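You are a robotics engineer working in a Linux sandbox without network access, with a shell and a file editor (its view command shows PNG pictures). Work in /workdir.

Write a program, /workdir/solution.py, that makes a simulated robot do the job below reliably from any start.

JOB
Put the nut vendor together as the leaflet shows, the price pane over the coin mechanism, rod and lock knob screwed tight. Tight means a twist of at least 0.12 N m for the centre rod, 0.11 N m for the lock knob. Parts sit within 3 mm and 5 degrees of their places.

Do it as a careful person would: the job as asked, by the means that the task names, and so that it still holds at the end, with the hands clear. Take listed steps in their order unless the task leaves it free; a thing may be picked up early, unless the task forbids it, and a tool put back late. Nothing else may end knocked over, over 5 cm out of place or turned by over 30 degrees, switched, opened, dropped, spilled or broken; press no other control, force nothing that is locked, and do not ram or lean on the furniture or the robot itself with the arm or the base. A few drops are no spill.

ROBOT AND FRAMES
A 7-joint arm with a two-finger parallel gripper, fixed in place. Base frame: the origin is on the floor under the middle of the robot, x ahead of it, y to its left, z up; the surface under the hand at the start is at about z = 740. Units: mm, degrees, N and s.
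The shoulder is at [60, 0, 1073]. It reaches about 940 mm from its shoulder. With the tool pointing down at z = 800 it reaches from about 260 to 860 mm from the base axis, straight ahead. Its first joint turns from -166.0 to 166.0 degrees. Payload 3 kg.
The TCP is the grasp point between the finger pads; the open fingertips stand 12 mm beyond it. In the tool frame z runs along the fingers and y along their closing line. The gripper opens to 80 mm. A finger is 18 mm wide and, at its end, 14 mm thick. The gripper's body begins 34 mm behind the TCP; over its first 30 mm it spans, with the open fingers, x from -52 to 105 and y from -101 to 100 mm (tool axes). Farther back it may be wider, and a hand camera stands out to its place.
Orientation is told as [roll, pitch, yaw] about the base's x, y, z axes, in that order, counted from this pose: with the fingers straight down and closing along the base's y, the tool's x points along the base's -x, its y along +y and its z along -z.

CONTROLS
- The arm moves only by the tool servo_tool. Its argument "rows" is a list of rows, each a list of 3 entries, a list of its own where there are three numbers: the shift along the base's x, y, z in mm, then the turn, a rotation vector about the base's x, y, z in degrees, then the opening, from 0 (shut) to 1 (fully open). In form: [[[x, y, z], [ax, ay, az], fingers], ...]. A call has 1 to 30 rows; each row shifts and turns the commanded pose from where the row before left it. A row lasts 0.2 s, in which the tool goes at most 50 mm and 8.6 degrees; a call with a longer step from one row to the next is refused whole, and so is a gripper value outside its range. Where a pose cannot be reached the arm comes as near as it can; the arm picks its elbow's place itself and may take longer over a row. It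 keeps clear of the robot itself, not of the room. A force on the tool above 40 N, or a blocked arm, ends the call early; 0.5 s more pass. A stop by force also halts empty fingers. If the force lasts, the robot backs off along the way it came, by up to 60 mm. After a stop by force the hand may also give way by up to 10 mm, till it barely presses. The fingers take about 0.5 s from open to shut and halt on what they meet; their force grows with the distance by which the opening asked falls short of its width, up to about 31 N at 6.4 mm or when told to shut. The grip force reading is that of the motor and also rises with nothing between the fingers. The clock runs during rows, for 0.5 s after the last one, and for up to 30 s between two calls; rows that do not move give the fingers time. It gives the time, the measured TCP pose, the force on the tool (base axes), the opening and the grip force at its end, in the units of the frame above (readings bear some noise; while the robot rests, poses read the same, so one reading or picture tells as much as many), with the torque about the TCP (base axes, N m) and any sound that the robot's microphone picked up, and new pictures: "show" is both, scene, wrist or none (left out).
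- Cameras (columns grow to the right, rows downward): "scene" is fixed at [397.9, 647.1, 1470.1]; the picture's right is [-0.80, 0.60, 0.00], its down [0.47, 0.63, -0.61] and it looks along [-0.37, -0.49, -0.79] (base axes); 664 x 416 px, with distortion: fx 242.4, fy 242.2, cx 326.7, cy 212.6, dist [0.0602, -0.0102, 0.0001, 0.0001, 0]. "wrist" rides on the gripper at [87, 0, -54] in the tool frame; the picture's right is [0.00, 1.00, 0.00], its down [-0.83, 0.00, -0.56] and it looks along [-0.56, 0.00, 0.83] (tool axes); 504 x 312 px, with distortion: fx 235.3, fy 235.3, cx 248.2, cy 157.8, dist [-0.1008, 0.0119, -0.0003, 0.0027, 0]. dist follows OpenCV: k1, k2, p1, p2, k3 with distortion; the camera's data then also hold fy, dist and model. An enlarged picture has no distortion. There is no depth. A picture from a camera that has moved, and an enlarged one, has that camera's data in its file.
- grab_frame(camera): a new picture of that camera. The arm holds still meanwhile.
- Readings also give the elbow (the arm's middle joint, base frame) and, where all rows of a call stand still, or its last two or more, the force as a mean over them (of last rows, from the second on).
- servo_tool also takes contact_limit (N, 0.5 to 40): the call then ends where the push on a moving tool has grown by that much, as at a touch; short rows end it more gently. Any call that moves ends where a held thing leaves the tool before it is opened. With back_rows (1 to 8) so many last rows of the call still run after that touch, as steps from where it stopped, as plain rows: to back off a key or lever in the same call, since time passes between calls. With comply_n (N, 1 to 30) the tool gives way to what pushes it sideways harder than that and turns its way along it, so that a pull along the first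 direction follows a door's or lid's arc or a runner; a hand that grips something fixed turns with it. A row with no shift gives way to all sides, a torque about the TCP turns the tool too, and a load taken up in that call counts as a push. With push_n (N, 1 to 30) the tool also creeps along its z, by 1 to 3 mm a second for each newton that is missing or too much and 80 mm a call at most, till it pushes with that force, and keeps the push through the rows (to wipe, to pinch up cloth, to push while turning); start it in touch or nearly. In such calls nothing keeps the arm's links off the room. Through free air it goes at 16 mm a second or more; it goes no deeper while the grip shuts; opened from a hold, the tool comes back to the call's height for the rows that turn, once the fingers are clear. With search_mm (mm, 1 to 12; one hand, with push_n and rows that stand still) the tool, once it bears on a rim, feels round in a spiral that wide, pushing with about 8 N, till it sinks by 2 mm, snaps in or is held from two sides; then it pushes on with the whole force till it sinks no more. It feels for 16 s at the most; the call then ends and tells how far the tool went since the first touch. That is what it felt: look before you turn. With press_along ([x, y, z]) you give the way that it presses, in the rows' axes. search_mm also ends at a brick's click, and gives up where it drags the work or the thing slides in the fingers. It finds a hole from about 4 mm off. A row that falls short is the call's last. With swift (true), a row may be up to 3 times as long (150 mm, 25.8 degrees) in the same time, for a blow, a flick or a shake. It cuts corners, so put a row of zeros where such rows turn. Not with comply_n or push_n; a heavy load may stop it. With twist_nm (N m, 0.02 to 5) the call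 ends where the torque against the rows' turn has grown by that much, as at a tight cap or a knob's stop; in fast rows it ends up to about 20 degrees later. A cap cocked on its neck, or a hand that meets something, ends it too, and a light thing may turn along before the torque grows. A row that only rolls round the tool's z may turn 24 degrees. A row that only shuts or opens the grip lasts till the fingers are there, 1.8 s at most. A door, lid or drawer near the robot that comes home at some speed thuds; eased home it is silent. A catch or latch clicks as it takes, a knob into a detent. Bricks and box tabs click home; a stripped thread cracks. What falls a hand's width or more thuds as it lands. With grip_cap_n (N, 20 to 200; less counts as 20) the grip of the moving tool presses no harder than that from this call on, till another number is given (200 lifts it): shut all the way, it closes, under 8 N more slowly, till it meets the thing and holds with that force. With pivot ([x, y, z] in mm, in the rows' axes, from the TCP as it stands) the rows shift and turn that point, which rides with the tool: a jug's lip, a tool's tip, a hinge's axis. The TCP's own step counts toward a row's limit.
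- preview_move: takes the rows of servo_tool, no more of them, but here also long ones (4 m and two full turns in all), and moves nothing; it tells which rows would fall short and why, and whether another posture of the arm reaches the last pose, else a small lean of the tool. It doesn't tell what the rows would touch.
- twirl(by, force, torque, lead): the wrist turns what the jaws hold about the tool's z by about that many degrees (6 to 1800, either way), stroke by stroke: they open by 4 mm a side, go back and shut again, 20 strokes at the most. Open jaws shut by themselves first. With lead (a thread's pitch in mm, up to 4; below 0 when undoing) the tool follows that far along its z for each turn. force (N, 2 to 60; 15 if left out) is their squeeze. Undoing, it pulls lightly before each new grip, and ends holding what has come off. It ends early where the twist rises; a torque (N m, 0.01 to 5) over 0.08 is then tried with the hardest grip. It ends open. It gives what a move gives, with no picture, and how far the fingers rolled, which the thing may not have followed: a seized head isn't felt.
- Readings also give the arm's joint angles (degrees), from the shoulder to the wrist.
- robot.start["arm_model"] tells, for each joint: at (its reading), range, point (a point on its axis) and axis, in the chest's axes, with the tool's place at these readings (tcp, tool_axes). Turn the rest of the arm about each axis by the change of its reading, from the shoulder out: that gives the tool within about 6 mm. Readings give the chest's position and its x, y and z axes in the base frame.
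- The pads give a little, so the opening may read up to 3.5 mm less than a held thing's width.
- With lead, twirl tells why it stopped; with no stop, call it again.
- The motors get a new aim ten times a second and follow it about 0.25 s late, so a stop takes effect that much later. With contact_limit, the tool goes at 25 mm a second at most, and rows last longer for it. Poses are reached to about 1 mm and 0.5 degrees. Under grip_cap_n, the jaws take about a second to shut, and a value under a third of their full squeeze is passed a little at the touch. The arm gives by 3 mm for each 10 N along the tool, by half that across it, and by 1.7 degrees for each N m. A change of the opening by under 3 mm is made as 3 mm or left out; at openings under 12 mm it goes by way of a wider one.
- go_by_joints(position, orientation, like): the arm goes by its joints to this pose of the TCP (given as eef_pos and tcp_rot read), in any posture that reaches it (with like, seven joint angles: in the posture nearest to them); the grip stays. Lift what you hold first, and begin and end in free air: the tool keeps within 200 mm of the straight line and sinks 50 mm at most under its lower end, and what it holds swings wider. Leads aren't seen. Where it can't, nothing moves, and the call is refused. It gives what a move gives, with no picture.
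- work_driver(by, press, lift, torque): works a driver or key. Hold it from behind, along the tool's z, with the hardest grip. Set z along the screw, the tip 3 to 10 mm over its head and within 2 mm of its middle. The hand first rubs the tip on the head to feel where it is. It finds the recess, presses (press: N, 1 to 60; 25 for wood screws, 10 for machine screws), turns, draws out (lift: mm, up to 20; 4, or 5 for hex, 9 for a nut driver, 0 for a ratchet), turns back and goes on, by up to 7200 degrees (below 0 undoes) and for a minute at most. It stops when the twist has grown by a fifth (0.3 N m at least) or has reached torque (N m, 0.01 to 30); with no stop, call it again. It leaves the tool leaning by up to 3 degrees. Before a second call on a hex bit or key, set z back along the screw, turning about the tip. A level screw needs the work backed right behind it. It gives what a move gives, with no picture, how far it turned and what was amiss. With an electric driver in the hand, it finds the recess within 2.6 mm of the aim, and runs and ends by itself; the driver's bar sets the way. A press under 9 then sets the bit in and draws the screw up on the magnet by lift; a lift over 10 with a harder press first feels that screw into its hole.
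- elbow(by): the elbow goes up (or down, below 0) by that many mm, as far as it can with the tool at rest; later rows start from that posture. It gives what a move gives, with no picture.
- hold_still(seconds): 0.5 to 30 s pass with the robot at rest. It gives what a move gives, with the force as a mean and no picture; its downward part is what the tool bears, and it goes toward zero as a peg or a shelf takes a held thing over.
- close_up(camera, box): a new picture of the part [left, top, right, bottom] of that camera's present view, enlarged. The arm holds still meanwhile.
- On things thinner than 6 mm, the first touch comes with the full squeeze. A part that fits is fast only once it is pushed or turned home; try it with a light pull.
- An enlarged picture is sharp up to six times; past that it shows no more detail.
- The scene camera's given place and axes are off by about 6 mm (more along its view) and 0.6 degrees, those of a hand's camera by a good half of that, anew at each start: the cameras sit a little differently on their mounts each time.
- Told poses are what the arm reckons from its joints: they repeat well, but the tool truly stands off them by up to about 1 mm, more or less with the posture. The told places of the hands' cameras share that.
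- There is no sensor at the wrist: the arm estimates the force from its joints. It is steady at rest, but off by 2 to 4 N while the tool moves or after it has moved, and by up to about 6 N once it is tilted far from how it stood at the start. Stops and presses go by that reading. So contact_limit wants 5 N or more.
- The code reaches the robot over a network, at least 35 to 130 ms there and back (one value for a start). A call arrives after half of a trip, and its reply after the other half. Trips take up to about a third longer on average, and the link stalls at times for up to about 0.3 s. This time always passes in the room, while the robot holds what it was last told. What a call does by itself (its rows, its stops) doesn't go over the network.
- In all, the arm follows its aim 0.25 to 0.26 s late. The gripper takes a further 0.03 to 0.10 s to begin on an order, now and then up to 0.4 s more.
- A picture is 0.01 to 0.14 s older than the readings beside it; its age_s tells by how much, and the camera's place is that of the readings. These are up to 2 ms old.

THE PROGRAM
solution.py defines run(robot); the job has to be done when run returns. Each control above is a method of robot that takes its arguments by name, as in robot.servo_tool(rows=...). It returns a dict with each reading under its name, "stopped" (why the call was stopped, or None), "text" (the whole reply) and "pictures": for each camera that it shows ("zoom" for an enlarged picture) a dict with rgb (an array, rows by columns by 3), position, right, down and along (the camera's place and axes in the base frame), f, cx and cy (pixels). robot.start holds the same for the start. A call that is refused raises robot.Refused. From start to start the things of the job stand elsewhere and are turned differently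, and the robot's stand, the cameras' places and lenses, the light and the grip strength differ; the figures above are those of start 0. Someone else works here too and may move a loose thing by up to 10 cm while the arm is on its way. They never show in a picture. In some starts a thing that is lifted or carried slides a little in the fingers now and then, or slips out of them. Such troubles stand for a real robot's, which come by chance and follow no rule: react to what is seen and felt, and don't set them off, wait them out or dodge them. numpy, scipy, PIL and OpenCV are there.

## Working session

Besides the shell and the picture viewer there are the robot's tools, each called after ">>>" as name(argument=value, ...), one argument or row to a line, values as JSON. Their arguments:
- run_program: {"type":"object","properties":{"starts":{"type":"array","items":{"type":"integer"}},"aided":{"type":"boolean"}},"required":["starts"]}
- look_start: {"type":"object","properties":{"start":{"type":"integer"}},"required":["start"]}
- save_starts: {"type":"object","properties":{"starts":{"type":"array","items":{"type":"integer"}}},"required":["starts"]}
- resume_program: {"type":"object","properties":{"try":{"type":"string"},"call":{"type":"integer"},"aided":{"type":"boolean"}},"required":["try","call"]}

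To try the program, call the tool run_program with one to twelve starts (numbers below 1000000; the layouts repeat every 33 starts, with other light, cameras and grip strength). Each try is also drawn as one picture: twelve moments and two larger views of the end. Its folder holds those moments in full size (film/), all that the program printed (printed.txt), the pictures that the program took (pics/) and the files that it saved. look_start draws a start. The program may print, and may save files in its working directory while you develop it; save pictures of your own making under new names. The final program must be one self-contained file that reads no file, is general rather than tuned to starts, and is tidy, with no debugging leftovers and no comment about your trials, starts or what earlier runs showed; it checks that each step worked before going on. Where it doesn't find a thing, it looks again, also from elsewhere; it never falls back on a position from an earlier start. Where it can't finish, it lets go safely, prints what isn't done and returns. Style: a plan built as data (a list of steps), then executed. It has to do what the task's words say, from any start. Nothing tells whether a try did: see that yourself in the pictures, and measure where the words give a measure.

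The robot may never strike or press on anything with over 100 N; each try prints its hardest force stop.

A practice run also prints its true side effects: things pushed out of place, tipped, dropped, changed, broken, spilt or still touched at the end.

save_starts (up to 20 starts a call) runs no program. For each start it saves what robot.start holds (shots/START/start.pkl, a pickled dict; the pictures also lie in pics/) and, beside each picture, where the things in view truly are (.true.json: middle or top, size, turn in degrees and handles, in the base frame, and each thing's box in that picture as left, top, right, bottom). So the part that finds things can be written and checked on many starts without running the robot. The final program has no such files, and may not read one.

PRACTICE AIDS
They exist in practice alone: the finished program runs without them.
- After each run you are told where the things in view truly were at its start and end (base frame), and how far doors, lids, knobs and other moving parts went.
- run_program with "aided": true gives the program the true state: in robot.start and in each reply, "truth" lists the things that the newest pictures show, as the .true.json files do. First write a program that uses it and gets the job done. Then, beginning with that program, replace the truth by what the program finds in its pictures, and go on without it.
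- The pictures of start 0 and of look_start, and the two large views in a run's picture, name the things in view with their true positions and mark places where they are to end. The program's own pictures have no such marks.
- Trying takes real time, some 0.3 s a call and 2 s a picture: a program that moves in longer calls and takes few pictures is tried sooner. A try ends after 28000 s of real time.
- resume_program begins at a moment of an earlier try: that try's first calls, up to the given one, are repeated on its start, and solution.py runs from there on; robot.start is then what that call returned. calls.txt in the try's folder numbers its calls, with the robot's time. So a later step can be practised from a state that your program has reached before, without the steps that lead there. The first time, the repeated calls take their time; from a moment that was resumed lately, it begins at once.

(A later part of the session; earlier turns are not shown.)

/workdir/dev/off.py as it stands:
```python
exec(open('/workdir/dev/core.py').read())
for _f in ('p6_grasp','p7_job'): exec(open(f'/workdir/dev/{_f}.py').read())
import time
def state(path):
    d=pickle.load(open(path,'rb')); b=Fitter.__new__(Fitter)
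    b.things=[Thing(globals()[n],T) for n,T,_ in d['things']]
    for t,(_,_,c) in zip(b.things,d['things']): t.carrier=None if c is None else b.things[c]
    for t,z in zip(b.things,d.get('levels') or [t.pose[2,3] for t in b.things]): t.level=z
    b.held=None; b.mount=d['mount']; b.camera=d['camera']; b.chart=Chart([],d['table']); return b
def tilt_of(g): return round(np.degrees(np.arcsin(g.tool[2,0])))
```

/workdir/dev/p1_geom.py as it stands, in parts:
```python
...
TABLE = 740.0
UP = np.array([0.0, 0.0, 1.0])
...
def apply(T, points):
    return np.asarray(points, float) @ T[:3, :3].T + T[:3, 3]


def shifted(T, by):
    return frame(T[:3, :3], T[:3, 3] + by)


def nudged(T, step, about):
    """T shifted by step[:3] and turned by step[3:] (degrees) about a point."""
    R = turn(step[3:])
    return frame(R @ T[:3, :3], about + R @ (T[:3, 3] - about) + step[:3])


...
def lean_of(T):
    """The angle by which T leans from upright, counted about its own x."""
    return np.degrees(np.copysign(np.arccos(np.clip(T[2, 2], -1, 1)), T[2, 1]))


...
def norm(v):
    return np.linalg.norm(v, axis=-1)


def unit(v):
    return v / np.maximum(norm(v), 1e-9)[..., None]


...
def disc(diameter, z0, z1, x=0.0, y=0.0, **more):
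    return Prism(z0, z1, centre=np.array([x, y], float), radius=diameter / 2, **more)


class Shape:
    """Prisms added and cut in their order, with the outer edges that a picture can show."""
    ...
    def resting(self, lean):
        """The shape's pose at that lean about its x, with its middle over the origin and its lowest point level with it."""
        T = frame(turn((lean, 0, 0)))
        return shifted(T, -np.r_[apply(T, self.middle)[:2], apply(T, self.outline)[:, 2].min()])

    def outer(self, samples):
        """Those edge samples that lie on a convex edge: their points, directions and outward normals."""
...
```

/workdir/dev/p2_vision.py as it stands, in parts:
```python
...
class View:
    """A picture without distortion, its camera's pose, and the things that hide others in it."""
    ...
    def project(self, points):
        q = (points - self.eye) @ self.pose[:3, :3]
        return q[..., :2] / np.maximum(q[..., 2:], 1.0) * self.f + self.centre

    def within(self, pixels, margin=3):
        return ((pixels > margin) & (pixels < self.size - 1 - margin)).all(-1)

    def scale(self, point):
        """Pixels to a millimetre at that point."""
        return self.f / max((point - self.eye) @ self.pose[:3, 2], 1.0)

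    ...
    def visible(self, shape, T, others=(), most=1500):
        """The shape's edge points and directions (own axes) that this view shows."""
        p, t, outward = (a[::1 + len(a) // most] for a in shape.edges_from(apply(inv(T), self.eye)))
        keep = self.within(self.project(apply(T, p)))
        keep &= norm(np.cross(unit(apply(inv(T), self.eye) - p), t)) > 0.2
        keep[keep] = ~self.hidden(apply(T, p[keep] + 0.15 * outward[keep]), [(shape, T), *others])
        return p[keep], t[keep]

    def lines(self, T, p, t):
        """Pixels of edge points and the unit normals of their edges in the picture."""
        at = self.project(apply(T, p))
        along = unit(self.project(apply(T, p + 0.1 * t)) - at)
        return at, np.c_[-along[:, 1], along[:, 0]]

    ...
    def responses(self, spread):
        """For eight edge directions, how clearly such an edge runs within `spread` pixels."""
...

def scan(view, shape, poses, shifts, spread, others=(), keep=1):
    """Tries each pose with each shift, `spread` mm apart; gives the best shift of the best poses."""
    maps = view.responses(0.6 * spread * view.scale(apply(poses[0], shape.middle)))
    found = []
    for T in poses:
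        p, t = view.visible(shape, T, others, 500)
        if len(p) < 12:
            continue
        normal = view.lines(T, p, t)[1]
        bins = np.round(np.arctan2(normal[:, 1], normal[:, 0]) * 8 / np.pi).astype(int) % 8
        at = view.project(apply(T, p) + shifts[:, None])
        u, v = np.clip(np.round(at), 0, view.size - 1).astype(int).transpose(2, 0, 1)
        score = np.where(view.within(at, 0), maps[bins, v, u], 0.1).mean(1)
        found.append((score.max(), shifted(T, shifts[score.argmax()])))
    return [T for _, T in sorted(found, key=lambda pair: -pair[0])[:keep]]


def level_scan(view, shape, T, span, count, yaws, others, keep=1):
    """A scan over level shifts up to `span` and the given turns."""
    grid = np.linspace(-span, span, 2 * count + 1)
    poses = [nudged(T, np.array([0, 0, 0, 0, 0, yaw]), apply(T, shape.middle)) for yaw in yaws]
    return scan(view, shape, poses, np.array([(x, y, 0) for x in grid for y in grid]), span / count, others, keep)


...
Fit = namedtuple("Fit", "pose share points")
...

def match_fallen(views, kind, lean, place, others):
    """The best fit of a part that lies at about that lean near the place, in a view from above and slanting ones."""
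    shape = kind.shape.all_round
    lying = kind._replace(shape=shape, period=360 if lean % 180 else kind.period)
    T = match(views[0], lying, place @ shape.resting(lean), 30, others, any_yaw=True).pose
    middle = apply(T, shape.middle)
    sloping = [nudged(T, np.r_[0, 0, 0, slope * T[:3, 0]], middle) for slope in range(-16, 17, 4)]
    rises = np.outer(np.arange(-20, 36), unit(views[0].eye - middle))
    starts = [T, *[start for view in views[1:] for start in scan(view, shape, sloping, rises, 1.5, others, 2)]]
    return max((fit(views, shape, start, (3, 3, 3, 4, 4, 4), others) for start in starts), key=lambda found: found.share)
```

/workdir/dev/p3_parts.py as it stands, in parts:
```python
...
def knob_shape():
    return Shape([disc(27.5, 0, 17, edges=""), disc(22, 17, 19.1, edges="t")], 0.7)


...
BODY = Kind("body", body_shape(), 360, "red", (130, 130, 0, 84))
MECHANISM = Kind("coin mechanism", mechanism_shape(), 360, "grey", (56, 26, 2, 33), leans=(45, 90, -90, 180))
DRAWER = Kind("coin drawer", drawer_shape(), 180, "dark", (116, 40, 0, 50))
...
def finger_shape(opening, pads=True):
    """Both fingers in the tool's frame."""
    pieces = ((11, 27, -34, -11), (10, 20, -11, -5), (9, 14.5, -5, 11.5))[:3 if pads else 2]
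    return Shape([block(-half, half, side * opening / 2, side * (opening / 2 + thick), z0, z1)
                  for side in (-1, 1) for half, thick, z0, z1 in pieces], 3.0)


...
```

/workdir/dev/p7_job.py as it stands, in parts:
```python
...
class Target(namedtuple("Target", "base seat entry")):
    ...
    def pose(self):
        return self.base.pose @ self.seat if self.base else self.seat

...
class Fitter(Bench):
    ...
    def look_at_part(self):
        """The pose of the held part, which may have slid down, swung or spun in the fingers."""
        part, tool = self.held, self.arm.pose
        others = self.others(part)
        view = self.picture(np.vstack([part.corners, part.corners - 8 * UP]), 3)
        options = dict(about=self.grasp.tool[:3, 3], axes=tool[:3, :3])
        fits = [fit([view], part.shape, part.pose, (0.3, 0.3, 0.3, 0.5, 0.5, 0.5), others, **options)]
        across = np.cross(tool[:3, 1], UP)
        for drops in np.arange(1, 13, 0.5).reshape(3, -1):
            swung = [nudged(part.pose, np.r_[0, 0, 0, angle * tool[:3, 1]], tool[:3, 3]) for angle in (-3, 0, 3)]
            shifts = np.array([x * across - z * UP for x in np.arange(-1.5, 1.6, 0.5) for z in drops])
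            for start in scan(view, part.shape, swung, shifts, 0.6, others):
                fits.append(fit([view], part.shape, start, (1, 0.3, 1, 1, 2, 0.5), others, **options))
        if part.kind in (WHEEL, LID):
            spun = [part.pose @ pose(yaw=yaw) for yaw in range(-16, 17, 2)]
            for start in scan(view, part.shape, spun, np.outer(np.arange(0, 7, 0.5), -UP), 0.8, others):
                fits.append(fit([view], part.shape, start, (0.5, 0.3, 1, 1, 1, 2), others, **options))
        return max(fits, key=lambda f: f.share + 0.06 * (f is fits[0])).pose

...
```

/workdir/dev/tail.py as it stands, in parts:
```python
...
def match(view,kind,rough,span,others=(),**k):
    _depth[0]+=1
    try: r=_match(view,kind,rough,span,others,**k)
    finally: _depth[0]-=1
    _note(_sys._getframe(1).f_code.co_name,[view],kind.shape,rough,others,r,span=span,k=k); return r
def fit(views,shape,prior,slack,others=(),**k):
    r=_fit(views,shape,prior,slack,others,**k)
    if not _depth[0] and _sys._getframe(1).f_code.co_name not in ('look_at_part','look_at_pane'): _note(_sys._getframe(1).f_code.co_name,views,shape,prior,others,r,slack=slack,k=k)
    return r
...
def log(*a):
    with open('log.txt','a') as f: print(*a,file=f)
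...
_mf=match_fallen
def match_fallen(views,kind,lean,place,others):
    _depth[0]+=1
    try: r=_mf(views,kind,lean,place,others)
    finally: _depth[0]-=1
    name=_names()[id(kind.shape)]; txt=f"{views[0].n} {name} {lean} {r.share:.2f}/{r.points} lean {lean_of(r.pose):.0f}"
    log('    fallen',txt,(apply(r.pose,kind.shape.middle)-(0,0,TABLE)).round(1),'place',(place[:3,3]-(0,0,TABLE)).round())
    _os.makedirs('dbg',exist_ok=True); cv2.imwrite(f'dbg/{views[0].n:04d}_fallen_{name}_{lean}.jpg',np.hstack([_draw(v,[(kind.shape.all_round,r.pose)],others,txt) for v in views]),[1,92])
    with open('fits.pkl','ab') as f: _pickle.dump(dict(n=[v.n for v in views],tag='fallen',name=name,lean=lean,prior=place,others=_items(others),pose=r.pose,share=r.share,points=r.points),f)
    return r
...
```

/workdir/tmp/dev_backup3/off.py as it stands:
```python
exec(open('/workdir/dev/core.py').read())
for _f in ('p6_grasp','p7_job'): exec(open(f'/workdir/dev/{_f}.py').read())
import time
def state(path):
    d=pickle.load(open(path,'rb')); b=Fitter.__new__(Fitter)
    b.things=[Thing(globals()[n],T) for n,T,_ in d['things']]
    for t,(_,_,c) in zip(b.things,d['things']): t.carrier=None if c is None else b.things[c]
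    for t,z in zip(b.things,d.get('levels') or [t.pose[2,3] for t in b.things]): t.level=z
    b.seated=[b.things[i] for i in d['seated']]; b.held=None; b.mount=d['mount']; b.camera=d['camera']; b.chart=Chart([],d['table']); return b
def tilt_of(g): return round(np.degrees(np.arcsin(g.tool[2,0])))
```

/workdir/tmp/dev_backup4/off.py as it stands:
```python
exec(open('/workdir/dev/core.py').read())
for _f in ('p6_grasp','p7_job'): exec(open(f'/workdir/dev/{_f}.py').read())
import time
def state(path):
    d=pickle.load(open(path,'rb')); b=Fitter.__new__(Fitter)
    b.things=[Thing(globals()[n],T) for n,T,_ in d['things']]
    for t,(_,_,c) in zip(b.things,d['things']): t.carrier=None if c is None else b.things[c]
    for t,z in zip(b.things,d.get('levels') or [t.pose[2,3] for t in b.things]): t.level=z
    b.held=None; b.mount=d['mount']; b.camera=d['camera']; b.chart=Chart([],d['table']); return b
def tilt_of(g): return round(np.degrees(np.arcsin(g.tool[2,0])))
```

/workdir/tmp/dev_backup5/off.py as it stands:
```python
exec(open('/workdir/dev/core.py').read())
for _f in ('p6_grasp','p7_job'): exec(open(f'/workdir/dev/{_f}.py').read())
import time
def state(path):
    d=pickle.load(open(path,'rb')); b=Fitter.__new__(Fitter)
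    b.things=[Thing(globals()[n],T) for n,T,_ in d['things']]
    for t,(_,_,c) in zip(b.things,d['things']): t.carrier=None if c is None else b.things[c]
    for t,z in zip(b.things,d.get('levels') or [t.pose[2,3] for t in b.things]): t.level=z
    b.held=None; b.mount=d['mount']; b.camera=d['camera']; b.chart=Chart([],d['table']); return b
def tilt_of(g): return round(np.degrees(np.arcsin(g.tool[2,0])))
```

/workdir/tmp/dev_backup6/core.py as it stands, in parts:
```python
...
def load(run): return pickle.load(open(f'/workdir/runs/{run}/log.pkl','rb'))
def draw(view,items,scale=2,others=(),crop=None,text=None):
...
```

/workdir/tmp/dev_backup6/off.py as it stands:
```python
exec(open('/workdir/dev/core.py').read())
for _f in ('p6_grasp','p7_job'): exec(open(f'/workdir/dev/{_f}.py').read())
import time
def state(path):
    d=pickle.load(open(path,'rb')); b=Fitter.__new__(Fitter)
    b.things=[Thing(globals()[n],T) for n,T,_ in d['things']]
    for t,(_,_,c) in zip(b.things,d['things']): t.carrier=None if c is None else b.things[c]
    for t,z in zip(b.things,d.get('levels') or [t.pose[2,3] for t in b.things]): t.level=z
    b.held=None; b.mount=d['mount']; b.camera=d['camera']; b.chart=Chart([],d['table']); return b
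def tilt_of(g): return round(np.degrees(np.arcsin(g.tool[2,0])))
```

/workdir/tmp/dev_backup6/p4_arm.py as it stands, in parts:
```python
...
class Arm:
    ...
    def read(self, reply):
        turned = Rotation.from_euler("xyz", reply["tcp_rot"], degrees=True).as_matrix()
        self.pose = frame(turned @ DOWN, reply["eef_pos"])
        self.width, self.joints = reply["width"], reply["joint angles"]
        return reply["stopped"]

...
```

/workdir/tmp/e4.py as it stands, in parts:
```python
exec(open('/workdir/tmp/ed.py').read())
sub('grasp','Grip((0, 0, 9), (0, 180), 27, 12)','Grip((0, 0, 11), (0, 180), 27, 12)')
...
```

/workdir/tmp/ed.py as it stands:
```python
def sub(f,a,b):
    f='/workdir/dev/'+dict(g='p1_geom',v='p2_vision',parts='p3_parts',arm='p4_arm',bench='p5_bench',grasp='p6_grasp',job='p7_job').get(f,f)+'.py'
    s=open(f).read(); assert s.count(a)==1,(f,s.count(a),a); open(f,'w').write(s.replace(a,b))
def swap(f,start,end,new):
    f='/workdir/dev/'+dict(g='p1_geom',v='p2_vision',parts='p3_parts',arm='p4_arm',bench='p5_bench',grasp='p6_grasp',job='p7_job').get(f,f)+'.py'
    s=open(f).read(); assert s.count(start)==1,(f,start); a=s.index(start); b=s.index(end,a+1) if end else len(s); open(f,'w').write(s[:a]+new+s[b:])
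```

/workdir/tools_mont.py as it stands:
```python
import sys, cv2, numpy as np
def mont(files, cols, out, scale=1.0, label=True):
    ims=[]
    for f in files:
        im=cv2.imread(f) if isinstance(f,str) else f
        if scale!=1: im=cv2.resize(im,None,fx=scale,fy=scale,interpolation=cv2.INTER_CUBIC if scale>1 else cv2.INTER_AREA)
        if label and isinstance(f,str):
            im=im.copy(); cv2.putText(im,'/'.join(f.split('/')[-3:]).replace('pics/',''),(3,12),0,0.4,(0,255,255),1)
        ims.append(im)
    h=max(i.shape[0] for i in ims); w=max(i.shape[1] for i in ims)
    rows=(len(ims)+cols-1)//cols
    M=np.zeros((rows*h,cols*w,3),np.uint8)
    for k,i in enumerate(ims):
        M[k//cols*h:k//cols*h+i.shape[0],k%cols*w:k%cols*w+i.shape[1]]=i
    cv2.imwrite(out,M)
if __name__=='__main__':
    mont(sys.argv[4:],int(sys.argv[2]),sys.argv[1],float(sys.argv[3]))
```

>>> run_program(
  starts=[0,5,9,14],
  aided=true,
)

```text
start 0: the program ran to its end; ended at 1491 s after 693 calls; force stops 0; side effects: none; picture: runs/041_start0/film.png
truly, at the start (base frame, mm): coin drawer middle [486.0, 70.0, 775.0], turned 26.0 degrees; coin mechanism middle [433.0, 140.0, 762.0], turned 10.0 degrees; hopper deck middle [479.0, 472.0, 761.0], turned 42.0 degrees; portion wheel middle [345.0, 214.0, 752.0], turned 84.0 degrees; portion sleeve middle [262.0, 326.0, 750.0], turned 3.0 degrees; portion sleeve middle [184.0, 451.0, 750.0], turned 163.0 degrees; portion sleeve middle [439.0, 605.0, 750.0], turned -40.0 degrees; chute cover middle [307.0, 405.0, 750.0], turned -18.0 degrees; corner post middle [755.0, -18.0, 800.0], turned -76.0 degrees; corner post middle [769.0, -72.0, 800.0], turned -76.0 degrees; corner post middle [804.0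, -6.0, 800.0], turned -76.0 degrees; corner post middle [817.0, -60.0, 800.0], turned -76.0 degrees; clear pane middle [792.0, 310.0, 791.0], turned -25.0 degrees; clear pane middle [777.0, 278.0, 791.0], turned -25.0 degrees; clear pane middle [762.0, 245.0, 791.0], turned -25.0 degrees; price pane middle [746.0, 212.0, 791.0], turned -25.0 degrees
truly, at the end (base frame, mm): coin drawer middle [486.0, 70.0, 775.0], turned 26.0 degrees; coin mechanism middle [372.0, 165.0, 765.0], turned 83.0 degrees; hopper deck middle [479.0, 472.0, 761.0], turned 42.0 degrees; portion wheel middle [342.0, 222.0, 752.0], turned 85.0 degrees; portion sleeve middle [241.0, 322.0, 750.0], turned -140.0 degrees; portion sleeve middle [164.0, 388.0, 750.0], turned -49.0 degrees; portion sleeve middle [439.0, 605.0, 750.0], turned -40.0 degrees; chute cover middle [307.0, 403.0, 750.0], turned -19.0 degrees; corner post middle [710.0, 138.0, 747.0], turned 17.0 degrees; corner post middle [691.0, 113.0, 747.0], turned 7.0 degrees; corner post middle [596.0, 135.0, 795.0], turned -31.0 degrees; corner post middle [818.0, -60.0, 800.0], turned -76.0 degrees; clear pane middle [792.0, 310.0, 791.0], turned -25.0 degrees; clear pane middle [777.0, 278.0, 791.0], turned -25.0 degrees; clear pane middle [762.0, 245.0, 791.0], turned -25.0 degrees; price pane middle [746.0, 212.0, 791.0], turned -25.0 degrees
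TROUBLE there is no way to stand the lock knob up
k knob calls 74-245
sleeve calls 255-290
sleeve calls 300-333
hanism calls 343-418
TROUBLE there is no way to stand the centre rod up
re rod calls 427-512
TROUBLE there is no way to stand the post up
TROUBLE there is no way to stand the post up
TROUBLE there is no way to stand the post up
TROUBLE there is no way to stand the post up
TROUBLE there is no way to stand the post up
post FAILED
TROUBLE there is no way to stand the post up
post calls 575-656
post calls 665-693

start 5: the program ran to its end; ended at 1213 s after 559 calls; force stops 0; side effects: none; picture: runs/041_start5/film.png
truly, at the start (base frame, mm): coin drawer middle [738.0, -199.0, 775.0], turned 87.0 degrees; coin mechanism middle [348.0, -289.0, 762.0], turned 126.0 degrees; hopper deck middle [498.0, 288.0, 761.0], turned -155.0 degrees; portion wheel middle [328.0, -58.0, 752.0], turned 31.0 degrees; portion sleeve middle [445.0, 487.0, 750.0], turned -147.0 degrees; portion sleeve middle [435.0, 579.0, 750.0], turned 82.0 degrees; portion sleeve middle [296.0, 627.0, 750.0], turned -165.0 degrees; chute cover middle [348.0, 412.0, 750.0], turned 25.0 degrees; corner post middle [505.0, -225.0, 800.0], turned -93.0 degrees; corner post middle [502.0, -281.0, 800.0], turned -93.0 degrees; corner post middle [555.0, -228.0, 800.0], turned -93.0 degrees; corner post middle [552.0, -284.0, 800.0], turned -93.0 degrees; clear pane middle [593.0, -70.0, 791.0], turned -95.0 degrees; clear pane middle [557.0, -67.0, 791.0], turned -95.0 degrees; clear pane middle [521.0, -64.0, 791.0], turned -95.0 degrees; price pane middle [486.0, -61.0, 791.0], turned -95.0 degrees
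truly, at the end (base frame, mm): coin drawer middle [738.0, -59.0, 775.0], turned 175.0 degrees; coin mechanism middle [366.0, -210.0, 756.0], turned 125.0 degrees; hopper deck middle [498.0, 288.0, 761.0], turned -155.0 degrees; portion wheel middle [328.0, -58.0, 752.0], turned 31.0 degrees; portion sleeve middle [317.0, 256.0, 750.0], turned 36.0 degrees; portion sleeve middle [435.0, 579.0, 750.0], turned 82.0 degrees; portion sleeve middle [290.0, 329.0, 750.0], turned -73.0 degrees; chute cover middle [348.0, 412.0, 750.0], turned 25.0 degrees; corner post middle [717.0, -176.0, 795.0], turned 122.0 degrees; corner post middle [552.0, -284.0, 800.0], turned -93.0 degrees; clear pane middle [593.0, -70.0, 791.0], turned -95.0 degrees; clear pane middle [557.0, -67.0, 791.0], turned -95.0 degrees; clear pane middle [520.0, -62.0, 791.0], turned -95.0 degrees; price pane middle [486.0, -61.0, 791.0], turned -95.0 degrees; vendor lid middle [570.0, 541.0, 751.0], turned 168.0 degrees; centre rod middle [288.0, -196.0, 748.0], turned -122.0 degrees
k knob calls 66-82
sleeve calls 93-126
sleeve calls 138-171
TROUBLE there is no way to stand the coin mechanism up
TROUBLE there is no way to stand the coin mechanism up
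TROUBLE there is no way to stand the coin mechanism up
TROUBLE there is no way to stand the coin mechanism up
TROUBLE there is no way to stand the coin mechanism up
hanism FAILED
re rod calls 312-318
TROUBLE there is no way to stand the post up
post calls 327-430
post calls 439-472
TROUBLE the coin drawer slipped out
TROUBLE there is no way to stand the post up
post calls 481-559

start 9: the program ran to its end; ended at 893 s after 457 calls; force stops 0; side effects: none; picture: runs/041_start9/film.png
truly, at the start (base frame, mm): coin drawer middle [627.0, 26.0, 775.0], turned 21.0 degrees; coin mechanism middle [490.0, 99.0, 762.0], turned 9.0 degrees; hopper deck middle [258.0, 646.0, 761.0], turned -147.0 degrees; portion wheel middle [154.0, 524.0, 752.0], turned 116.0 degrees; portion sleeve middle [79.0, 479.0, 750.0], turned 111.0 degrees; portion sleeve middle [-9.0, 564.0, 750.0], turned -41.0 degrees; portion sleeve middle [-53.0, 680.0, 750.0], turned 164.0 degrees; chute cover middle [-46.0, 826.0, 750.0], turned -36.0 degrees; corner post middle [693.0, 357.0, 800.0], turned -58.0 degrees; corner post middle [722.0, 309.0, 800.0], turned -58.0 degrees; corner post middle [735.0, 383.0, 800.0], turned -58.0 degrees; corner post middle [765.0, 335.0, 800.0], turned -58.0 degrees; clear pane middle [568.0, 421.0, 791.0], turned -47.0 degrees; clear pane middle [541.0, 397.0, 791.0], turned -47.0 degrees; clear pane middle [515.0, 372.0, 791.0], turned -47.0 degrees; price pane middle [488.0, 348.0, 791.0], turned -47.0 degrees
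truly, at the end (base frame, mm): 
k knob calls 70-144
sleeve calls 154-170
sleeve calls 180-226
hanism calls 237-243
re rod calls 255-283
post calls 292-362
TROUBLE there is no way to stand the post up
TROUBLE there is no way to stand the post up
TROUBLE there is no way to stand the post up
TROUBLE there is no way to stand the post up
TROUBLE there is no way to stand the post up
post FAILED
TROUBLE there is no way to stand the post up
post calls 433-457

start 14: the program ran to its end; ended at 1159 s after 577 calls; force stops 0; side effects: none; picture: runs/041_start14/film.png
truly, at the start (base frame, mm): coin drawer middle [561.0, 97.0, 775.0], turned 129.0 degrees; coin mechanism middle [640.0, -74.0, 762.0], turned -145.0 degrees; hopper deck middle [427.0, 473.0, 761.0], turned -30.0 degrees; portion wheel middle [356.0, 215.0, 752.0], turned 47.0 degrees; portion sleeve middle [300.0, 367.0, 750.0], turned 42.0 degrees; portion sleeve middle [165.0, 439.0, 750.0], turned -39.0 degrees; portion sleeve middle [208.0, 506.0, 750.0], turned -55.0 degrees; chute cover middle [104.0, 627.0, 750.0], turned -111.0 degrees; corner post middle [717.0, 69.0, 800.0], turned -54.0 degrees; corner post middle [750.0, 24.0, 800.0], turned -54.0 degrees; corner post middle [757.0, 98.0, 800.0], turned -54.0 degrees; corner post middle [790.0, 53.0, 800.0], turned -54.0 degrees; clear pane middle [755.0, 277.0, 791.0], turned -55.0 degrees; clear pane middle [726.0, 256.0, 791.0], turned -55.0 degrees; clear pane middle [697.0, 236.0, 791.0], turned -55.0 degrees; price pane middle [667.0, 215.0, 791.0], turned -55.0 degrees
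truly, at the end (base frame, mm): coin drawer middle [485.0, 114.0, 775.0], turned -164.0 degrees; coin mechanism middle [185.0, 83.0, 65.0], turned 26.0 degrees; hopper deck middle [427.0, 473.0, 761.0], turned -30.0 degrees; portion wheel middle [356.0, 215.0, 752.0], turned 47.0 degrees; portion sleeve middle [354.0, 421.0, 750.0], turned 40.0 degrees; portion sleeve middle [4.0, 633.0, 750.0], turned 42.0 degrees; portion sleeve middle [208.0, 506.0, 750.0], turned -55.0 degrees; chute cover middle [104.0, 627.0, 750.0], turned -111.0 degrees; corner post middle [718.0, -174.0, 795.0], turned 74.0 degrees; corner post middle [720.0, 225.0, 767.0], turned -46.0 degrees; corner post middle [674.0, 99.0, 747.0], turned 138.0 degrees; corner post middle [790.0, 53.0, 800.0], turned -54.0 degrees; clear pane middle [755.0, 277.0, 791.0], turned -55.0 degrees; clear pane middle [727.0, 257.0, 791.0], turned -55.0 degrees; clear pane middle [697.0, 236.0, 791.0], turned -55.0 degrees; price pane middle [667.0, 215.0, 791.0], turned -55.0 degrees
TROUBLE the robot refused a move (it found no way there; nothing moved)
TROUBLE the robot refused a move (it found no way there; nothing moved)
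TROUBLE the robot refused a move (it found no way there; nothing moved)
TROUBLE the robot refused a move (it found no way there; nothing moved)
TROUBLE the robot refused a move (it found no way there; nothing moved)
TROUBLE the robot refused a move (it found no way there; nothing moved)
TROUBLE the robot refused a move (it found no way there; nothing moved)
TROUBLE the robot refused a move (it found no way there; nothing moved)
TROUBLE the arm cannot get to its goal
k knob FAILED
sleeve calls 105-121
sleeve calls 131-165
hanism calls 178-251
TROUBLE there is no way to stand the centre rod up
re rod calls 261-293
post calls 302-330
post calls 339-406
TROUBLE there is no way to stand the post up
TROUBLE the post cannot be found
TROUBLE there is no way to stand the post up
TROUBLE there is no way to stand the post up
TROUBLE there is no way to stand the post up
post FAILED
```

```bash
cd /workdir && for s in 0 5; do echo == $s; grep -E "DROP|RESULT|SEARCH|lay_down|TROUBLE|ASIDE|stop:" runs/041_start$s/log.txt | cut -c1-130 | sed 's/  */ /g' | uniq | head -70; done
```

```text
== 0
DROP lock knob 49
 #134 search SEARCH lock knob True lean -179 [713. 132. 9.] carrier None
 #140 lay_down lean 179>112 tilt -24>43 grip (0, 0, 11) at [549. -0. 759.]
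 #175 search SEARCH lock knob True lean 111 [526. 179. 13.] carrier None
TROUBLE there is no way to stand the lock knob up
 #245 search SEARCH lock knob False lean 111 [526. 179. 13.] carrier None
RESULT lock knob calls 74-245 [532.1 184.9 16.2] 111
DROP sleeve 59
 #271 search SEARCH sleeve True lean 79 [328. 377. 12.] carrier None
 #276 lay_down lean 79>20 tilt -14>45 grip (0, 0, 15) at [242. 315. 744.]
 #279 stop: stopped in row 11: the force on the tool changed by as much as was ask
 #290 search SEARCH sleeve True lean 0 [241. 322. 10.] carrier None
RESULT sleeve calls 255-290 [241.3 321.8 0. ] 0
DROP sleeve 54
 #316 search SEARCH sleeve True lean 79 [ 85. 694. 12.] carrier None
 #321 lay_down lean 79>10 tilt -24>45 grip (0, 0, 15) at [164. 388. 742.]
 #324 stop: stopped in row 11: the force on the tool changed by as much as was ask
 #333 search SEARCH sleeve True lean 0 [164. 387. 10.] carrier None
RESULT sleeve calls 300-333 [163.8 387.5 0. ] 0
DROP coin mechanism 42
 #418 search SEARCH coin mechanism False lean 0 [394. 156. 22.] carrier None
RESULT coin mechanism calls 343-418 [393.8 156.9 0. ] 0
DROP centre rod after 309 moved [-33. 109. 195.]
 #443 search SEARCH centre rod True lean 94 [782. 104. -4.] carrier None
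TROUBLE there is no way to stand the centre rod up
 #451 search SEARCH centre rod True lean 91 [775. 99. 8.] carrier None
 #475 stop: stopped in row 5: the force on the tool changed by as much as was aske
 #478 set_aside ASIDE post True [618. 49. 795.]
 #484 lay_down lean 91>90 tilt 14>13 grip (0, 0, 71) at [180. 449. 748.]
 #496 search SEARCH centre rod True lean 90 [193. 503. 10.] carrier None
 #501 lay_down lean 90>0 tilt 46>-44 grip (0, 0, 71) at [119. 677. 740.]
 #512 search SEARCH centre rod True lean 0 [120. 678. 55.] carrier None
RESULT centre rod calls 427-512 [120.4 678.3 0. ] 0
DROP post after 268 moved [-23. 51. 210.]
 #529 search SEARCH post True lean 90 [717. 118. 5.] carrier None
TROUBLE there is no way to stand the post up
 #537 search SEARCH post True lean 90 [711. 138. 6.] carrier None
TROUBLE there is no way to stand the post up
 #545 search SEARCH post True lean 90 [711. 138. 6.] carrier None
TROUBLE there is no way to stand the post up
 #553 search SEARCH post True lean 90 [711. 138. 6.] carrier None
TROUBLE there is no way to stand the post up
 #561 search SEARCH post True lean 90 [711. 138. 6.] carrier None
TROUBLE there is no way to stand the post up
RESULT post FAILED [694.9 190.5 6.4] 90
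DROP post after 325 moved [-41. 106. 211.]
 #581 search SEARCH post True lean 90 [691. 112. 7.] carrier None
 #581 set_aside ASIDE post False [711. 138. 746.]
TROUBLE there is no way to stand the post up
 #656 search SEARCH post False lean 90 [691. 112. 7.] carrier None
RESULT post calls 575-656 [684.4 167.1 6.7] 90
DROP post after 319 moved [-27. 100. 215.]
 #693 search SEARCH post True lean 0 [596. 134. 55.] carrier None
RESULT post calls 665-693 [595.5 134.3 0. ] 0
== 5
DROP lock knob 49
 #82 search SEARCH lock knob True lean 0 [ 514. -436. 10.] carrier None
RESULT lock knob calls 66-82 [ 513.9 -435.9 0. ] 0
DROP sleeve 59
 #109 search SEARCH sleeve True lean 78 [528. 429. 11.] carrier None
 #114 lay_down lean 78>10 tilt -24>44 grip (0, 0, 15) at [316. 256. 742.]
 #117 stop: stopped in row 11: the force on the tool changed by as much as was ask
 #126 search SEARCH sleeve True lean 0 [316. 255. 10.] carrier None
RESULT sleeve calls 93-126 [316.3 255.5 0. ] 0
DROP sleeve 54
 #154 search SEARCH sleeve True lean 79 [346. 590. 12.] carrier None
 #159 lay_down lean 79>10 tilt -24>45 grip (0, 0, 15) at [290. 329. 742.]
 #162 stop: stopped in row 11: the force on the tool changed by as much as was ask
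 #171 search SEARCH sleeve True lean 0 [290. 329. 10.] carrier None
RESULT sleeve calls 138-171 [289.8 328.7 0. ] 0
DROP coin mechanism 42
 #255 search SEARCH coin mechanism True lean -89 [760. 521. 18.] carrier None
TROUBLE there is no way to stand the coin mechanism up
 #263 search SEARCH coin mechanism True lean -79 [764. 524. 58.] carrier None
TROUBLE there is no way to stand the coin mechanism up
 #271 search SEARCH coin mechanism True lean -78 [734. 513. 39.] carrier None
TROUBLE there is no way to stand the coin mechanism up
 #279 search SEARCH coin mechanism True lean 98 [745. 521. 24.] carrier None
TROUBLE there is no way to stand the coin mechanism up
 #297 search SEARCH coin mechanism True lean -80 [705. 502. 26.] carrier None
TROUBLE there is no way to stand the coin mechanism up
RESULT coin mechanism FAILED [713.4 482.3 21.4] -80
DROP centre rod after 305 moved [ 33. 104. 194.]
 #318 search SEARCH centre rod True lean 0 [ 495. -115. 75.] carrier None
RESULT centre rod calls 312-318 [ 494.7 -114.6 20.1] 0
DROP post after 266 moved [ 10. 57. 210.]
 #333 search SEARCH post True lean 85 [ 512. -134. 36.] carrier None
 #348 stop: stopped in row 4: the force on the tool changed by as much as was aske
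 #351 set_aside ASIDE centre rod True [ 336. -231. 795.]
 #366 set_aside ASIDE post True [ 649. -340. 795.]
TROUBLE there is no way to stand the post up
 #374 search SEARCH post True lean 90 [ 512. -147. 9.] carrier None
 #391 stop: stopped in row 5: the force on the tool changed by as much as was aske
 #394 set_aside ASIDE post True [ 369. -368. 795.]
 #400 lay_down lean 90>90 tilt 0>-0 grip (0, 0, 84) at [ 413. -504. 747.]
 #403 stop: stopped in row 11: the force on the tool changed by as much as was ask
 #412 search SEARCH post True lean 90 [ 380. -458. 7.] carrier None
 #417 lay_down lean 90>0 tilt 46>-44 grip (0, 0, 84) at [ 280. -381. 740.]
 #419 stop: stopped in row 11: the force on the tool changed by as much as was ask
 #430 search SEARCH post True lean 0 [ 281. -382. 55.] carrier None
RESULT post calls 327-430 [ 280.8 -382.2 0. ] 0
DROP post after 328 moved [ 67. 92. 215.]
 #455 search SEARCH post True lean 90 [ 346. -325. 6.] carrier None
 #461 lay_down lean 90>0 tilt 46>-44 grip (0, 0, 100) at [ 381. -459. 740.]
 #472 search SEARCH post True lean 0 [ 381. -460. 55.] carrier None
RESULT post calls 439-472 [ 381.4 -459.8 0. ] 0
DROP post after 298 moved [ -0. 84. 215.]
 #487 search SEARCH post True lean 90 [ 672. -202. 6.] carrier None
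 #493 stop: stopped in row 7: the held thing left the tool; the commanded pose is 
TROUBLE the coin drawer slipped out
 #501 search SEARCH post True lean 90 [ 671. -202. 7.] carrier None
TROUBLE there is no way to stand the post up
 #509 search SEARCH post True lean 90 [ 672. -201. 6.] carrier None
 #521 stop: stopped in row 5: the force on the tool changed by as much as was aske
 #524 set_aside ASIDE coin drawer True [737. -59. 775.]
 #530 lay_down lean 90>90 tilt 28>28 grip (0, 0, 100) at [ 680. -284. 747.]
 #532 stop: stopped in row 11: the force on the tool changed by as much as was ask
 #541 search SEARCH post True lean 91 [ 699. -233. 7.] carrier None
 #546 lay_down lean 91>0 tilt 46>-45 grip (0, 0, 84) at [ 717. -176. 740.]
 #548 stop: stopped in row 11: the force on the tool changed by as much as was ask
 #559 search SEARCH post True lean 0 [ 717. -176. 55.] carrier None
RESULT post calls 481-559 [ 717.4 -176.2 0. ] 0
```

```bash
cd /workdir && cat > tmp/fl.py <<'EOF'
import sys,re,collections
for run in sys.argv[1:]:
    d=collections.OrderedDict()
    for l in open(f'runs/{run}/log.txt'):
        m=re.match(r'\s+fallen (\d+) (\w+) (-?\d+) ([\d.]+)/(\d+) lean (-?\d+) \[(.*?)\] place \[(.*?)\]',l)
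        if m: d.setdefault((m[1],m[2],' '.join(m[8].replace('.','').split())),[]).append((float(m[4]),int(m[5]),m[3],m[6],[round(float(x)) for x in m[7].split()]))
    for (n,k,pl),v in d.items():
        v.sort(reverse=True)
        if v[0][0]>=float(__import__('os').environ.get('MIN',0.3)): print(run[-2:],n,k[:4],f'[{pl}]',f'{v[0][0]}/{v[0][1]} {v[0][2]}>{v[0][3]} {v[0][4]}',' '.join(f'{x[2]}:{x[0]}' for x in v[1:3]))
EOF
python3 tmp/fl.py 041_start0 041_start5 041_start9 041_start14 | grep -E "KNOB|MECH"
```

```text
t0 90 KNOB [712 132 0] 0.45/492 180>180 [713, 132, 10] 0:0.31 90:0.22
t0 130 KNOB [712 132 0] 0.48/492 180>-179 [713, 132, 10] 0:0.31 90:0.23
t0 147 KNOB [540 0 0] 0.4/516 90>88 [550, -2, 13] 0:0.37 180:0.3
t0 157 KNOB [552 0 0] 0.43/571 90>92 [550, -2, 13] 180:0.36 0:0.35
t0 163 KNOB [476 20 0] 0.35/152 0>16 [449, 45, -11] 180:0.33 90:0.24
t0 171 KNOB [496 160 0] 0.55/309 90>111 [526, 179, 13] 180:0.26 0:0.25
t0 189 KNOB [552 0 0] 0.39/510 90>87 [550, -1, 12] 0:0.36 180:0.34
t0 229 KNOB [552 0 0] 0.42/551 90>87 [550, -2, 14] 180:0.37 0:0.36
t0 235 KNOB [476 20 0] 0.36/149 0>16 [449, 45, -10] 180:0.35 90:0.29
t0 241 KNOB [776 352 0] 0.64/25 90>75 [753, 342, 1] 0:0.29 180:0.27
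t0 345 MECH [394 156 0] 0.4/1420 -90>-90 [371, 166, 18] 90:0.36 45:0.32
t0 357 MECH [372 160 0] 0.42/1575 90>90 [371, 166, 20] -90:0.42 45:0.3
t0 401 MECH [372 164 0] 0.41/1576 90>90 [371, 166, 20] -90:0.37 0:0.28
t5 78 KNOB [516 -436 0] 0.58/715 0>-1 [514, -436, 10] 180:0.4 90:0.25
t5 195 MECH [368 -216 0] 0.41/1618 45>47 [364, -211, 16] 90:0.38 -90:0.31
t5 241 MECH [364 -208 0] 0.43/1670 45>50 [364, -211, 16] 90:0.4 -90:0.39
t5 249 MECH [732 524 0] 0.48/340 -90>-89 [760, 520, 18] 45:0.43 90:0.41
t5 259 MECH [760 521 0] 0.47/314 -90>-79 [764, 524, 58] 90:0.35 180:0.22
t5 267 MECH [764 524 0] 0.58/415 -90>-78 [734, 513, 39] 90:0.39 180:0.22
t5 275 MECH [734 513 0] 0.5/449 90>98 [745, 521, 24] -90:0.49 45:0.42
t5 283 MECH [745 521 0] 0.43/445 45>41 [740, 512, 39] 90:0.36 -90:0.31
t5 293 MECH [724 532 0] 0.53/394 -90>-80 [705, 502, 26] 45:0.41 90:0.39
t9 84 KNOB [284 284 0] 0.37/447 180>180 [284, 282, 10] 0:0.27 90:0.23
t9 128 KNOB [284 284 0] 0.37/448 180>179 [284, 283, 10] 90:0.31 0:0.26
t9 239 MECH [451 116 0] 0.7/1494 0>0 [461, 117, 22] 180:0.53 -90:0.37
```

```bash
cd /workdir && python3 tools_mont.py tmp/m.png 1 0.85 runs/041_start0/dbg/0157_fallen_KNOB_90.jpg runs/041_start0/dbg/0171_fallen_KNOB_90.jpg runs/041_start0/dbg/0357_fallen_MECHANISM_-90.jpg runs/041_start5/dbg/0241_fallen_MECHANISM_45.jpg runs/041_start5/dbg/0267_fallen_MECHANISM_-90.jpg
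```

```text
(no output)
```

View /workdir/tmp/m.png

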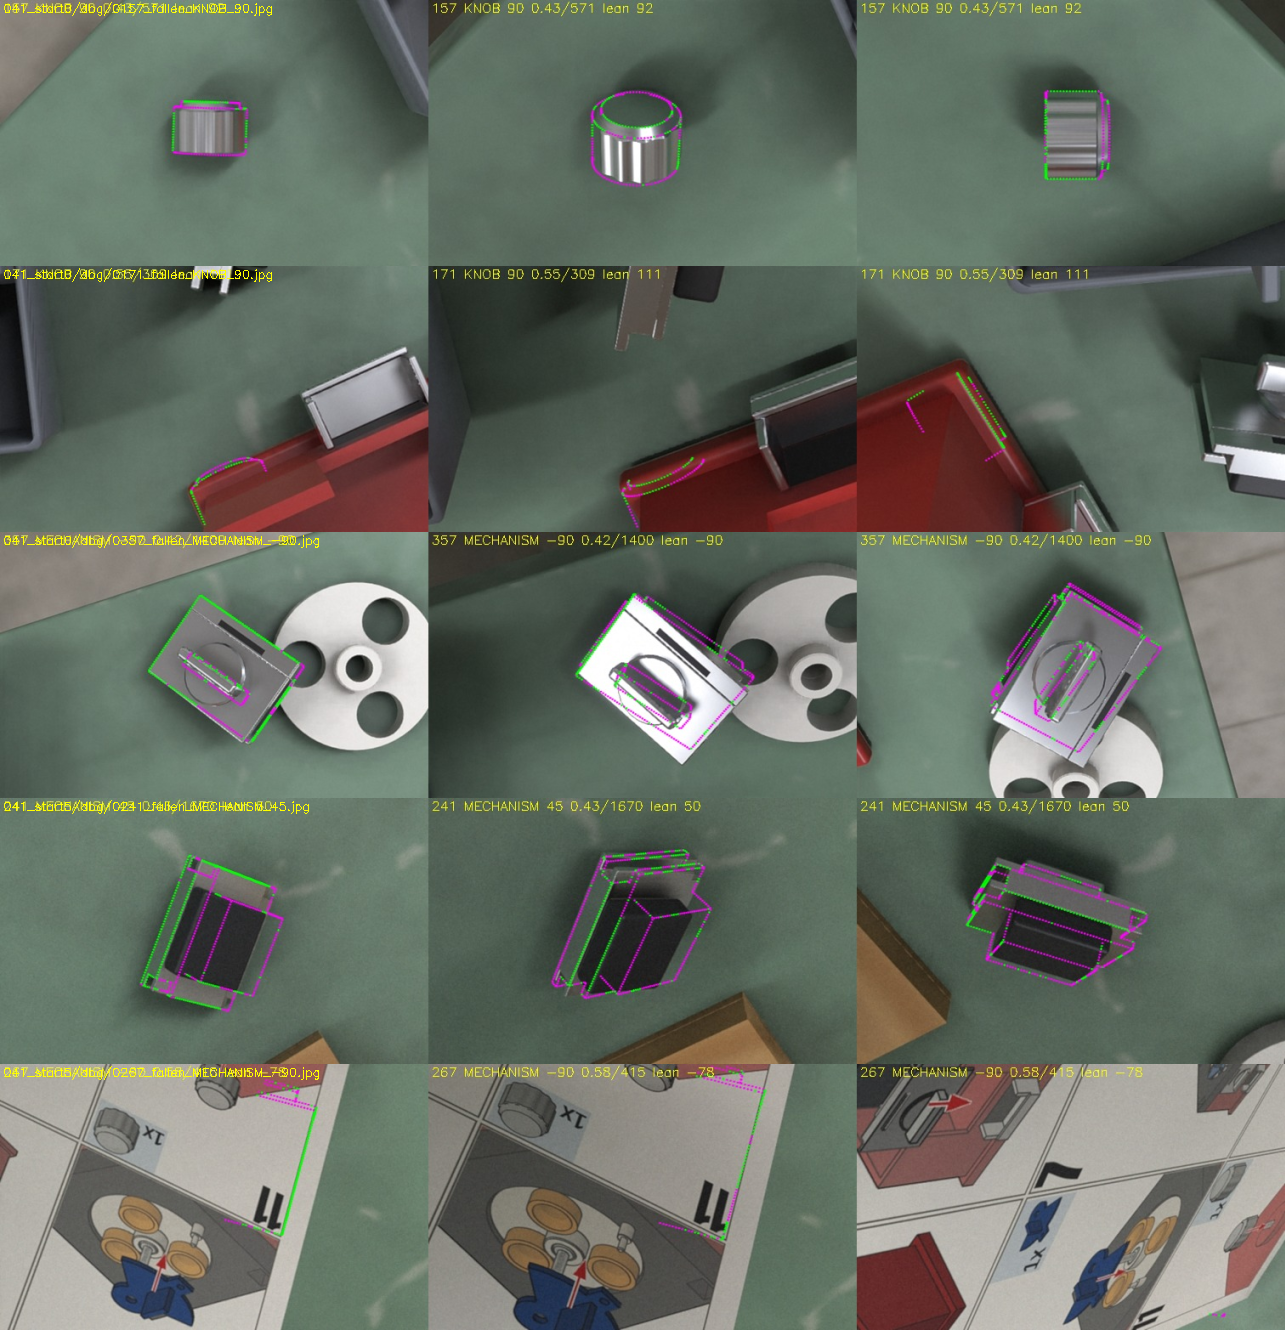

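```bash
cd /workdir && cat > tmp/e5.py <<'EOF'
exec(open('/workdir/tmp/ed.py').read())
sub('parts','Shape([disc(27.5, 0, 17, edges=""), disc(22, 17, 19.1, edges="t")], 0.7)','Shape([disc(26.8, 0, 15, edges=""), disc(22, 15, 19.1, edges="t"), disc(7, 0, 8, cut=True, edges="")], 0.7)')
sub('parts','leans=(45, 90, -90, 180)','leans=(44, 119, -90, -144)')
swap('v','def scan(view','def level_scan','''def scan(views, shape, poses, shifts, spread, others=(), keep=1):
    """Tries each pose with each shift, `spread` mm apart; gives the best shift of the best poses."""
    scores = np.zeros((len(poses), len(shifts)))
    for view in views:
        maps = view.responses(0.6 * spread * view.scale(apply(poses[0], shape.middle)))
        for score, T in zip(scores, poses):
            p, t = view.visible(shape, T, others, 500)
            if len(p) >= 12:
                normal = view.lines(T, p, t)[1]
                bins = np.round(np.arctan2(normal[:, 1], normal[:, 0]) * 8 / np.pi).astype(int) % 8
                at = view.project(apply(T, p) + shifts[:, None])
                u, v = np.clip(np.round(at), 0, view.size - 1).astype(int).transpose(2, 0, 1)
                score += np.where(view.within(at, 0), maps[bins, v, u], 0.1).mean(1)
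    best = np.argsort(-scores.max(1), kind="stable")[:keep]
    return [shifted(poses[k], shifts[scores[k].argmax()]) for k in best if scores[k].any()]


''')
sub('v','return scan(view, shape, poses','return scan([view], shape, poses')
sub('job','in scan(view, part.shape, swung','in scan([view], part.shape, swung')
sub('job','in scan(view, part.shape, spun','in scan([view], part.shape, spun')
swap('v','def match_fallen',None,'''def match_fallen(views, kind, lean, place, others):
    """The best fit of a part that lies at about that lean near the place, in a view from above and slanting ones.

    Its share is cut where other things would hide much of the part.
    """
    shape = kind.shape.all_round
    lying = kind._replace(shape=shape, period=360 if lean % 180 else kind.period)
    T = match(views[0], lying, place @ shape.resting(lean), 30, others, any_yaw=True).pose
    middle = apply(T, shape.middle)
    slopes = itertools.product(range(-18, 19, 3), (0,)) if shape.tall and lean else itertools.product((-12, 0, 12), repeat=2)
    sloping = [nudged(T, np.r_[0, 0, 0, a * T[:3, 0] + b * np.cross(UP, T[:3, 0])], middle) for a, b in slopes]
    rises = np.outer(np.arange(-18, 36), unit(views[0].eye - middle))
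    fits = [Fit(T, 0.0, 0)]
    for start in [T, *scan(views[1:], shape, sloping, rises, 2, others, 3)]:
        start = fit(views, shape, start, (3, 3, 3, 6, 6, 6), others, reaches=(8, 6, 5, 4)).pose
        fits.append(fit(views, shape, start, (2, 2, 2, 3, 3, 3), others, reaches=(4, 3, 2.5, 2)))
    best = max(fits, key=lambda found: found.share * found.points ** 0.5)
    whole = sum(len(view.visible(shape, best.pose)[0]) for view in views)
    return best._replace(share=best.share * min(1, best.points / (0.7 * whole + 1)))
''')
EOF
python3 tmp/e5.py; cat > tmp/fo.py <<'EOF'
exec(open('/workdir/dev/off.py').read())
def stream(p):
    with open(p,'rb') as f:
        while True:
            try: yield pickle.load(f)
            except EOFError: return
def shp(n): return globals()[n[1:]] if n[0]=='=' else globals()[n].shape
def surveys(run,names=None):
    L={r['n']:r for r in stream(f'/workdir/runs/{run}/log.pkl')}
    for r in stream(f'/workdir/runs/{run}/fits.pkl'):
        if r['tag']=='fallen' and r['lean']==0 and (not names or r['name'][:4] in names):
            views=[View(L[n]['pic'],L[n]['mount'],[(finger_shape(round(L[n]['w'])),L[n]['T'])]) for n in r['n']]
            yield r['n'][0],views,globals()[r['name']],r['prior'],[(shp(n),T) for n,T in r['others']]
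if __name__=='__main__':
  for run in sys.argv[2:]:
    seen=[]
    for n,views,kind,place,others in surveys(run,sys.argv[1].split(',')):
        if any(k is kind and norm(p-place[:3,3])<6 for k,p in seen): continue
        seen.append((kind,place[:3,3])); t0=time.time()
        v=sorted([(match_fallen(views,kind,l,place,others),l) for l in (0,*kind.leans)],key=lambda x:-x[0].share); f=v[0][0]
        print(run[-2:],n,kind.name[-4:],f'{f.share:.2f}/{f.points} {v[0][1]}>{lean_of(f.pose):.0f} x{np.degrees(np.arcsin(f.pose[2,0])):.0f}',(apply(f.pose,kind.shape.middle)-(0,0,TABLE)).round().astype(int).tolist(),f'low {apply(f.pose,kind.shape.outline)[:,2].min()-TABLE:.0f}',f'{v[1][1]}:{v[1][0].share:.2f}',f'{time.time()-t0:.0f}s',flush=True)
        cv2.imwrite(f'/workdir/tmp/f_{run[-2:]}_{n}.jpg',np.hstack([draw(w,[(kind.shape.all_round,f.pose)],1,others) for w in views]))
EOF
export OMP_NUM_THREADS=1; (python3 tmp/fo.py KNOB,MECH,SLEE 041_start0 041_start9 > tmp/u1.txt & python3 tmp/fo.py KNOB,MECH,SLEE 041_start5 041_start14 > tmp/u2.txt; wait); cat tmp/u1.txt tmp/u2.txt | awk '{split($4,a,"/"); if (a[1]>0.27) print}'
```

```text
t0 90 knob 0.53/563 180>179 x-0 [713, 132, 10] low -0 0:0.39 2s
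t0 147 knob 0.49/540 90>95 x-16 [550, -2, 12] low -2 0:0.34 2s
t0 157 knob 0.48/566 90>89 x8 [553, -1, 12] low -2 180:0.34 2s
t0 163 knob 0.29/415 90>89 x-0 [458, 26, 11] low -2 180:0.22 2s
t0 241 knob 0.28/370 90>91 x5 [747, 340, 11] low -2 180:0.21 2s
t0 267 eeve 0.67/725 78>79 x7 [328, 377, 12] low -1 180:0.31 2s
t0 284 eeve 0.76/684 0>-0 x0 [241, 322, 10] low -0 180:0.39 2s
t0 312 eeve 0.86/675 78>78 x13 [85, 694, 12] low -1 180:0.37 2s
t0 329 eeve 0.75/683 0>0 x0 [164, 388, 11] low 1 180:0.40 2s
t0 345 nism 0.66/1410 -90>-92 x25 [372, 165, 24] low -1 44:0.44 9s
t0 357 nism 0.69/1453 -90>-89 x24 [371, 165, 24] low -1 44:0.46 9s
t9 84 knob 0.47/510 180>-179 x1 [284, 282, 10] low -0 0:0.35 2s
t9 96 knob 0.33/633 90>99 x-11 [228, 252, -7] low -20 180:0.21 2s
t9 166 eeve 0.81/682 0>0 x0 [90, 542, 11] low 1 180:0.44 2s
t9 192 eeve 0.73/528 0>-1 x0 [-54, 682, 11] low 1 180:0.34 2s
t9 239 nism 0.70/1500 0>0 x-0 [461, 117, 22] low 0 -144:0.36 8s
t5 78 knob 0.58/666 0>-1 x1 [514, -436, 10] low -0 180:0.34 2s
t5 105 eeve 0.68/697 78>78 x-0 [528, 429, 11] low -2 180:0.38 2s
t5 122 eeve 0.94/677 0>-0 x0 [316, 255, 11] low 0 180:0.42 2s
t5 140 eeve 0.29/700 78>87 x1 [241, 563, 10] low -3 180:0.15 2s
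t5 150 eeve 0.82/688 78>78 x-13 [346, 590, 11] low -1 180:0.38 2s
t5 167 eeve 0.68/683 0>-0 x0 [290, 329, 10] low 0 180:0.41 2s
t5 195 nism 0.72/1539 119>121 x-0 [365, -210, 16] low -0 44:0.44 8s
t5 241 nism 0.74/1602 119>121 x-0 [366, -210, 15] low -0 44:0.46 9s
t5 249 nism 0.35/696 119>101 x-0 [734, 512, 41] low 23 -90:0.29 16s
t5 275 nism 0.30/608 119>102 x-0 [734, 512, 41] low 23 -144:0.24 15s
t5 283 nism 0.29/616 119>102 x-1 [736, 515, 35] low 17 -90:0.21 16s
14 117 eeve 0.94/681 0>0 x0 [355, 420, 11] low 1 180:0.37 2s
14 143 eeve 0.63/638 78>78 x6 [197, 428, 11] low -2 0:0.30 2s
14 159 eeve 0.87/685 0>0 x0 [5, 634, 10] low 0 180:0.42 2s
```

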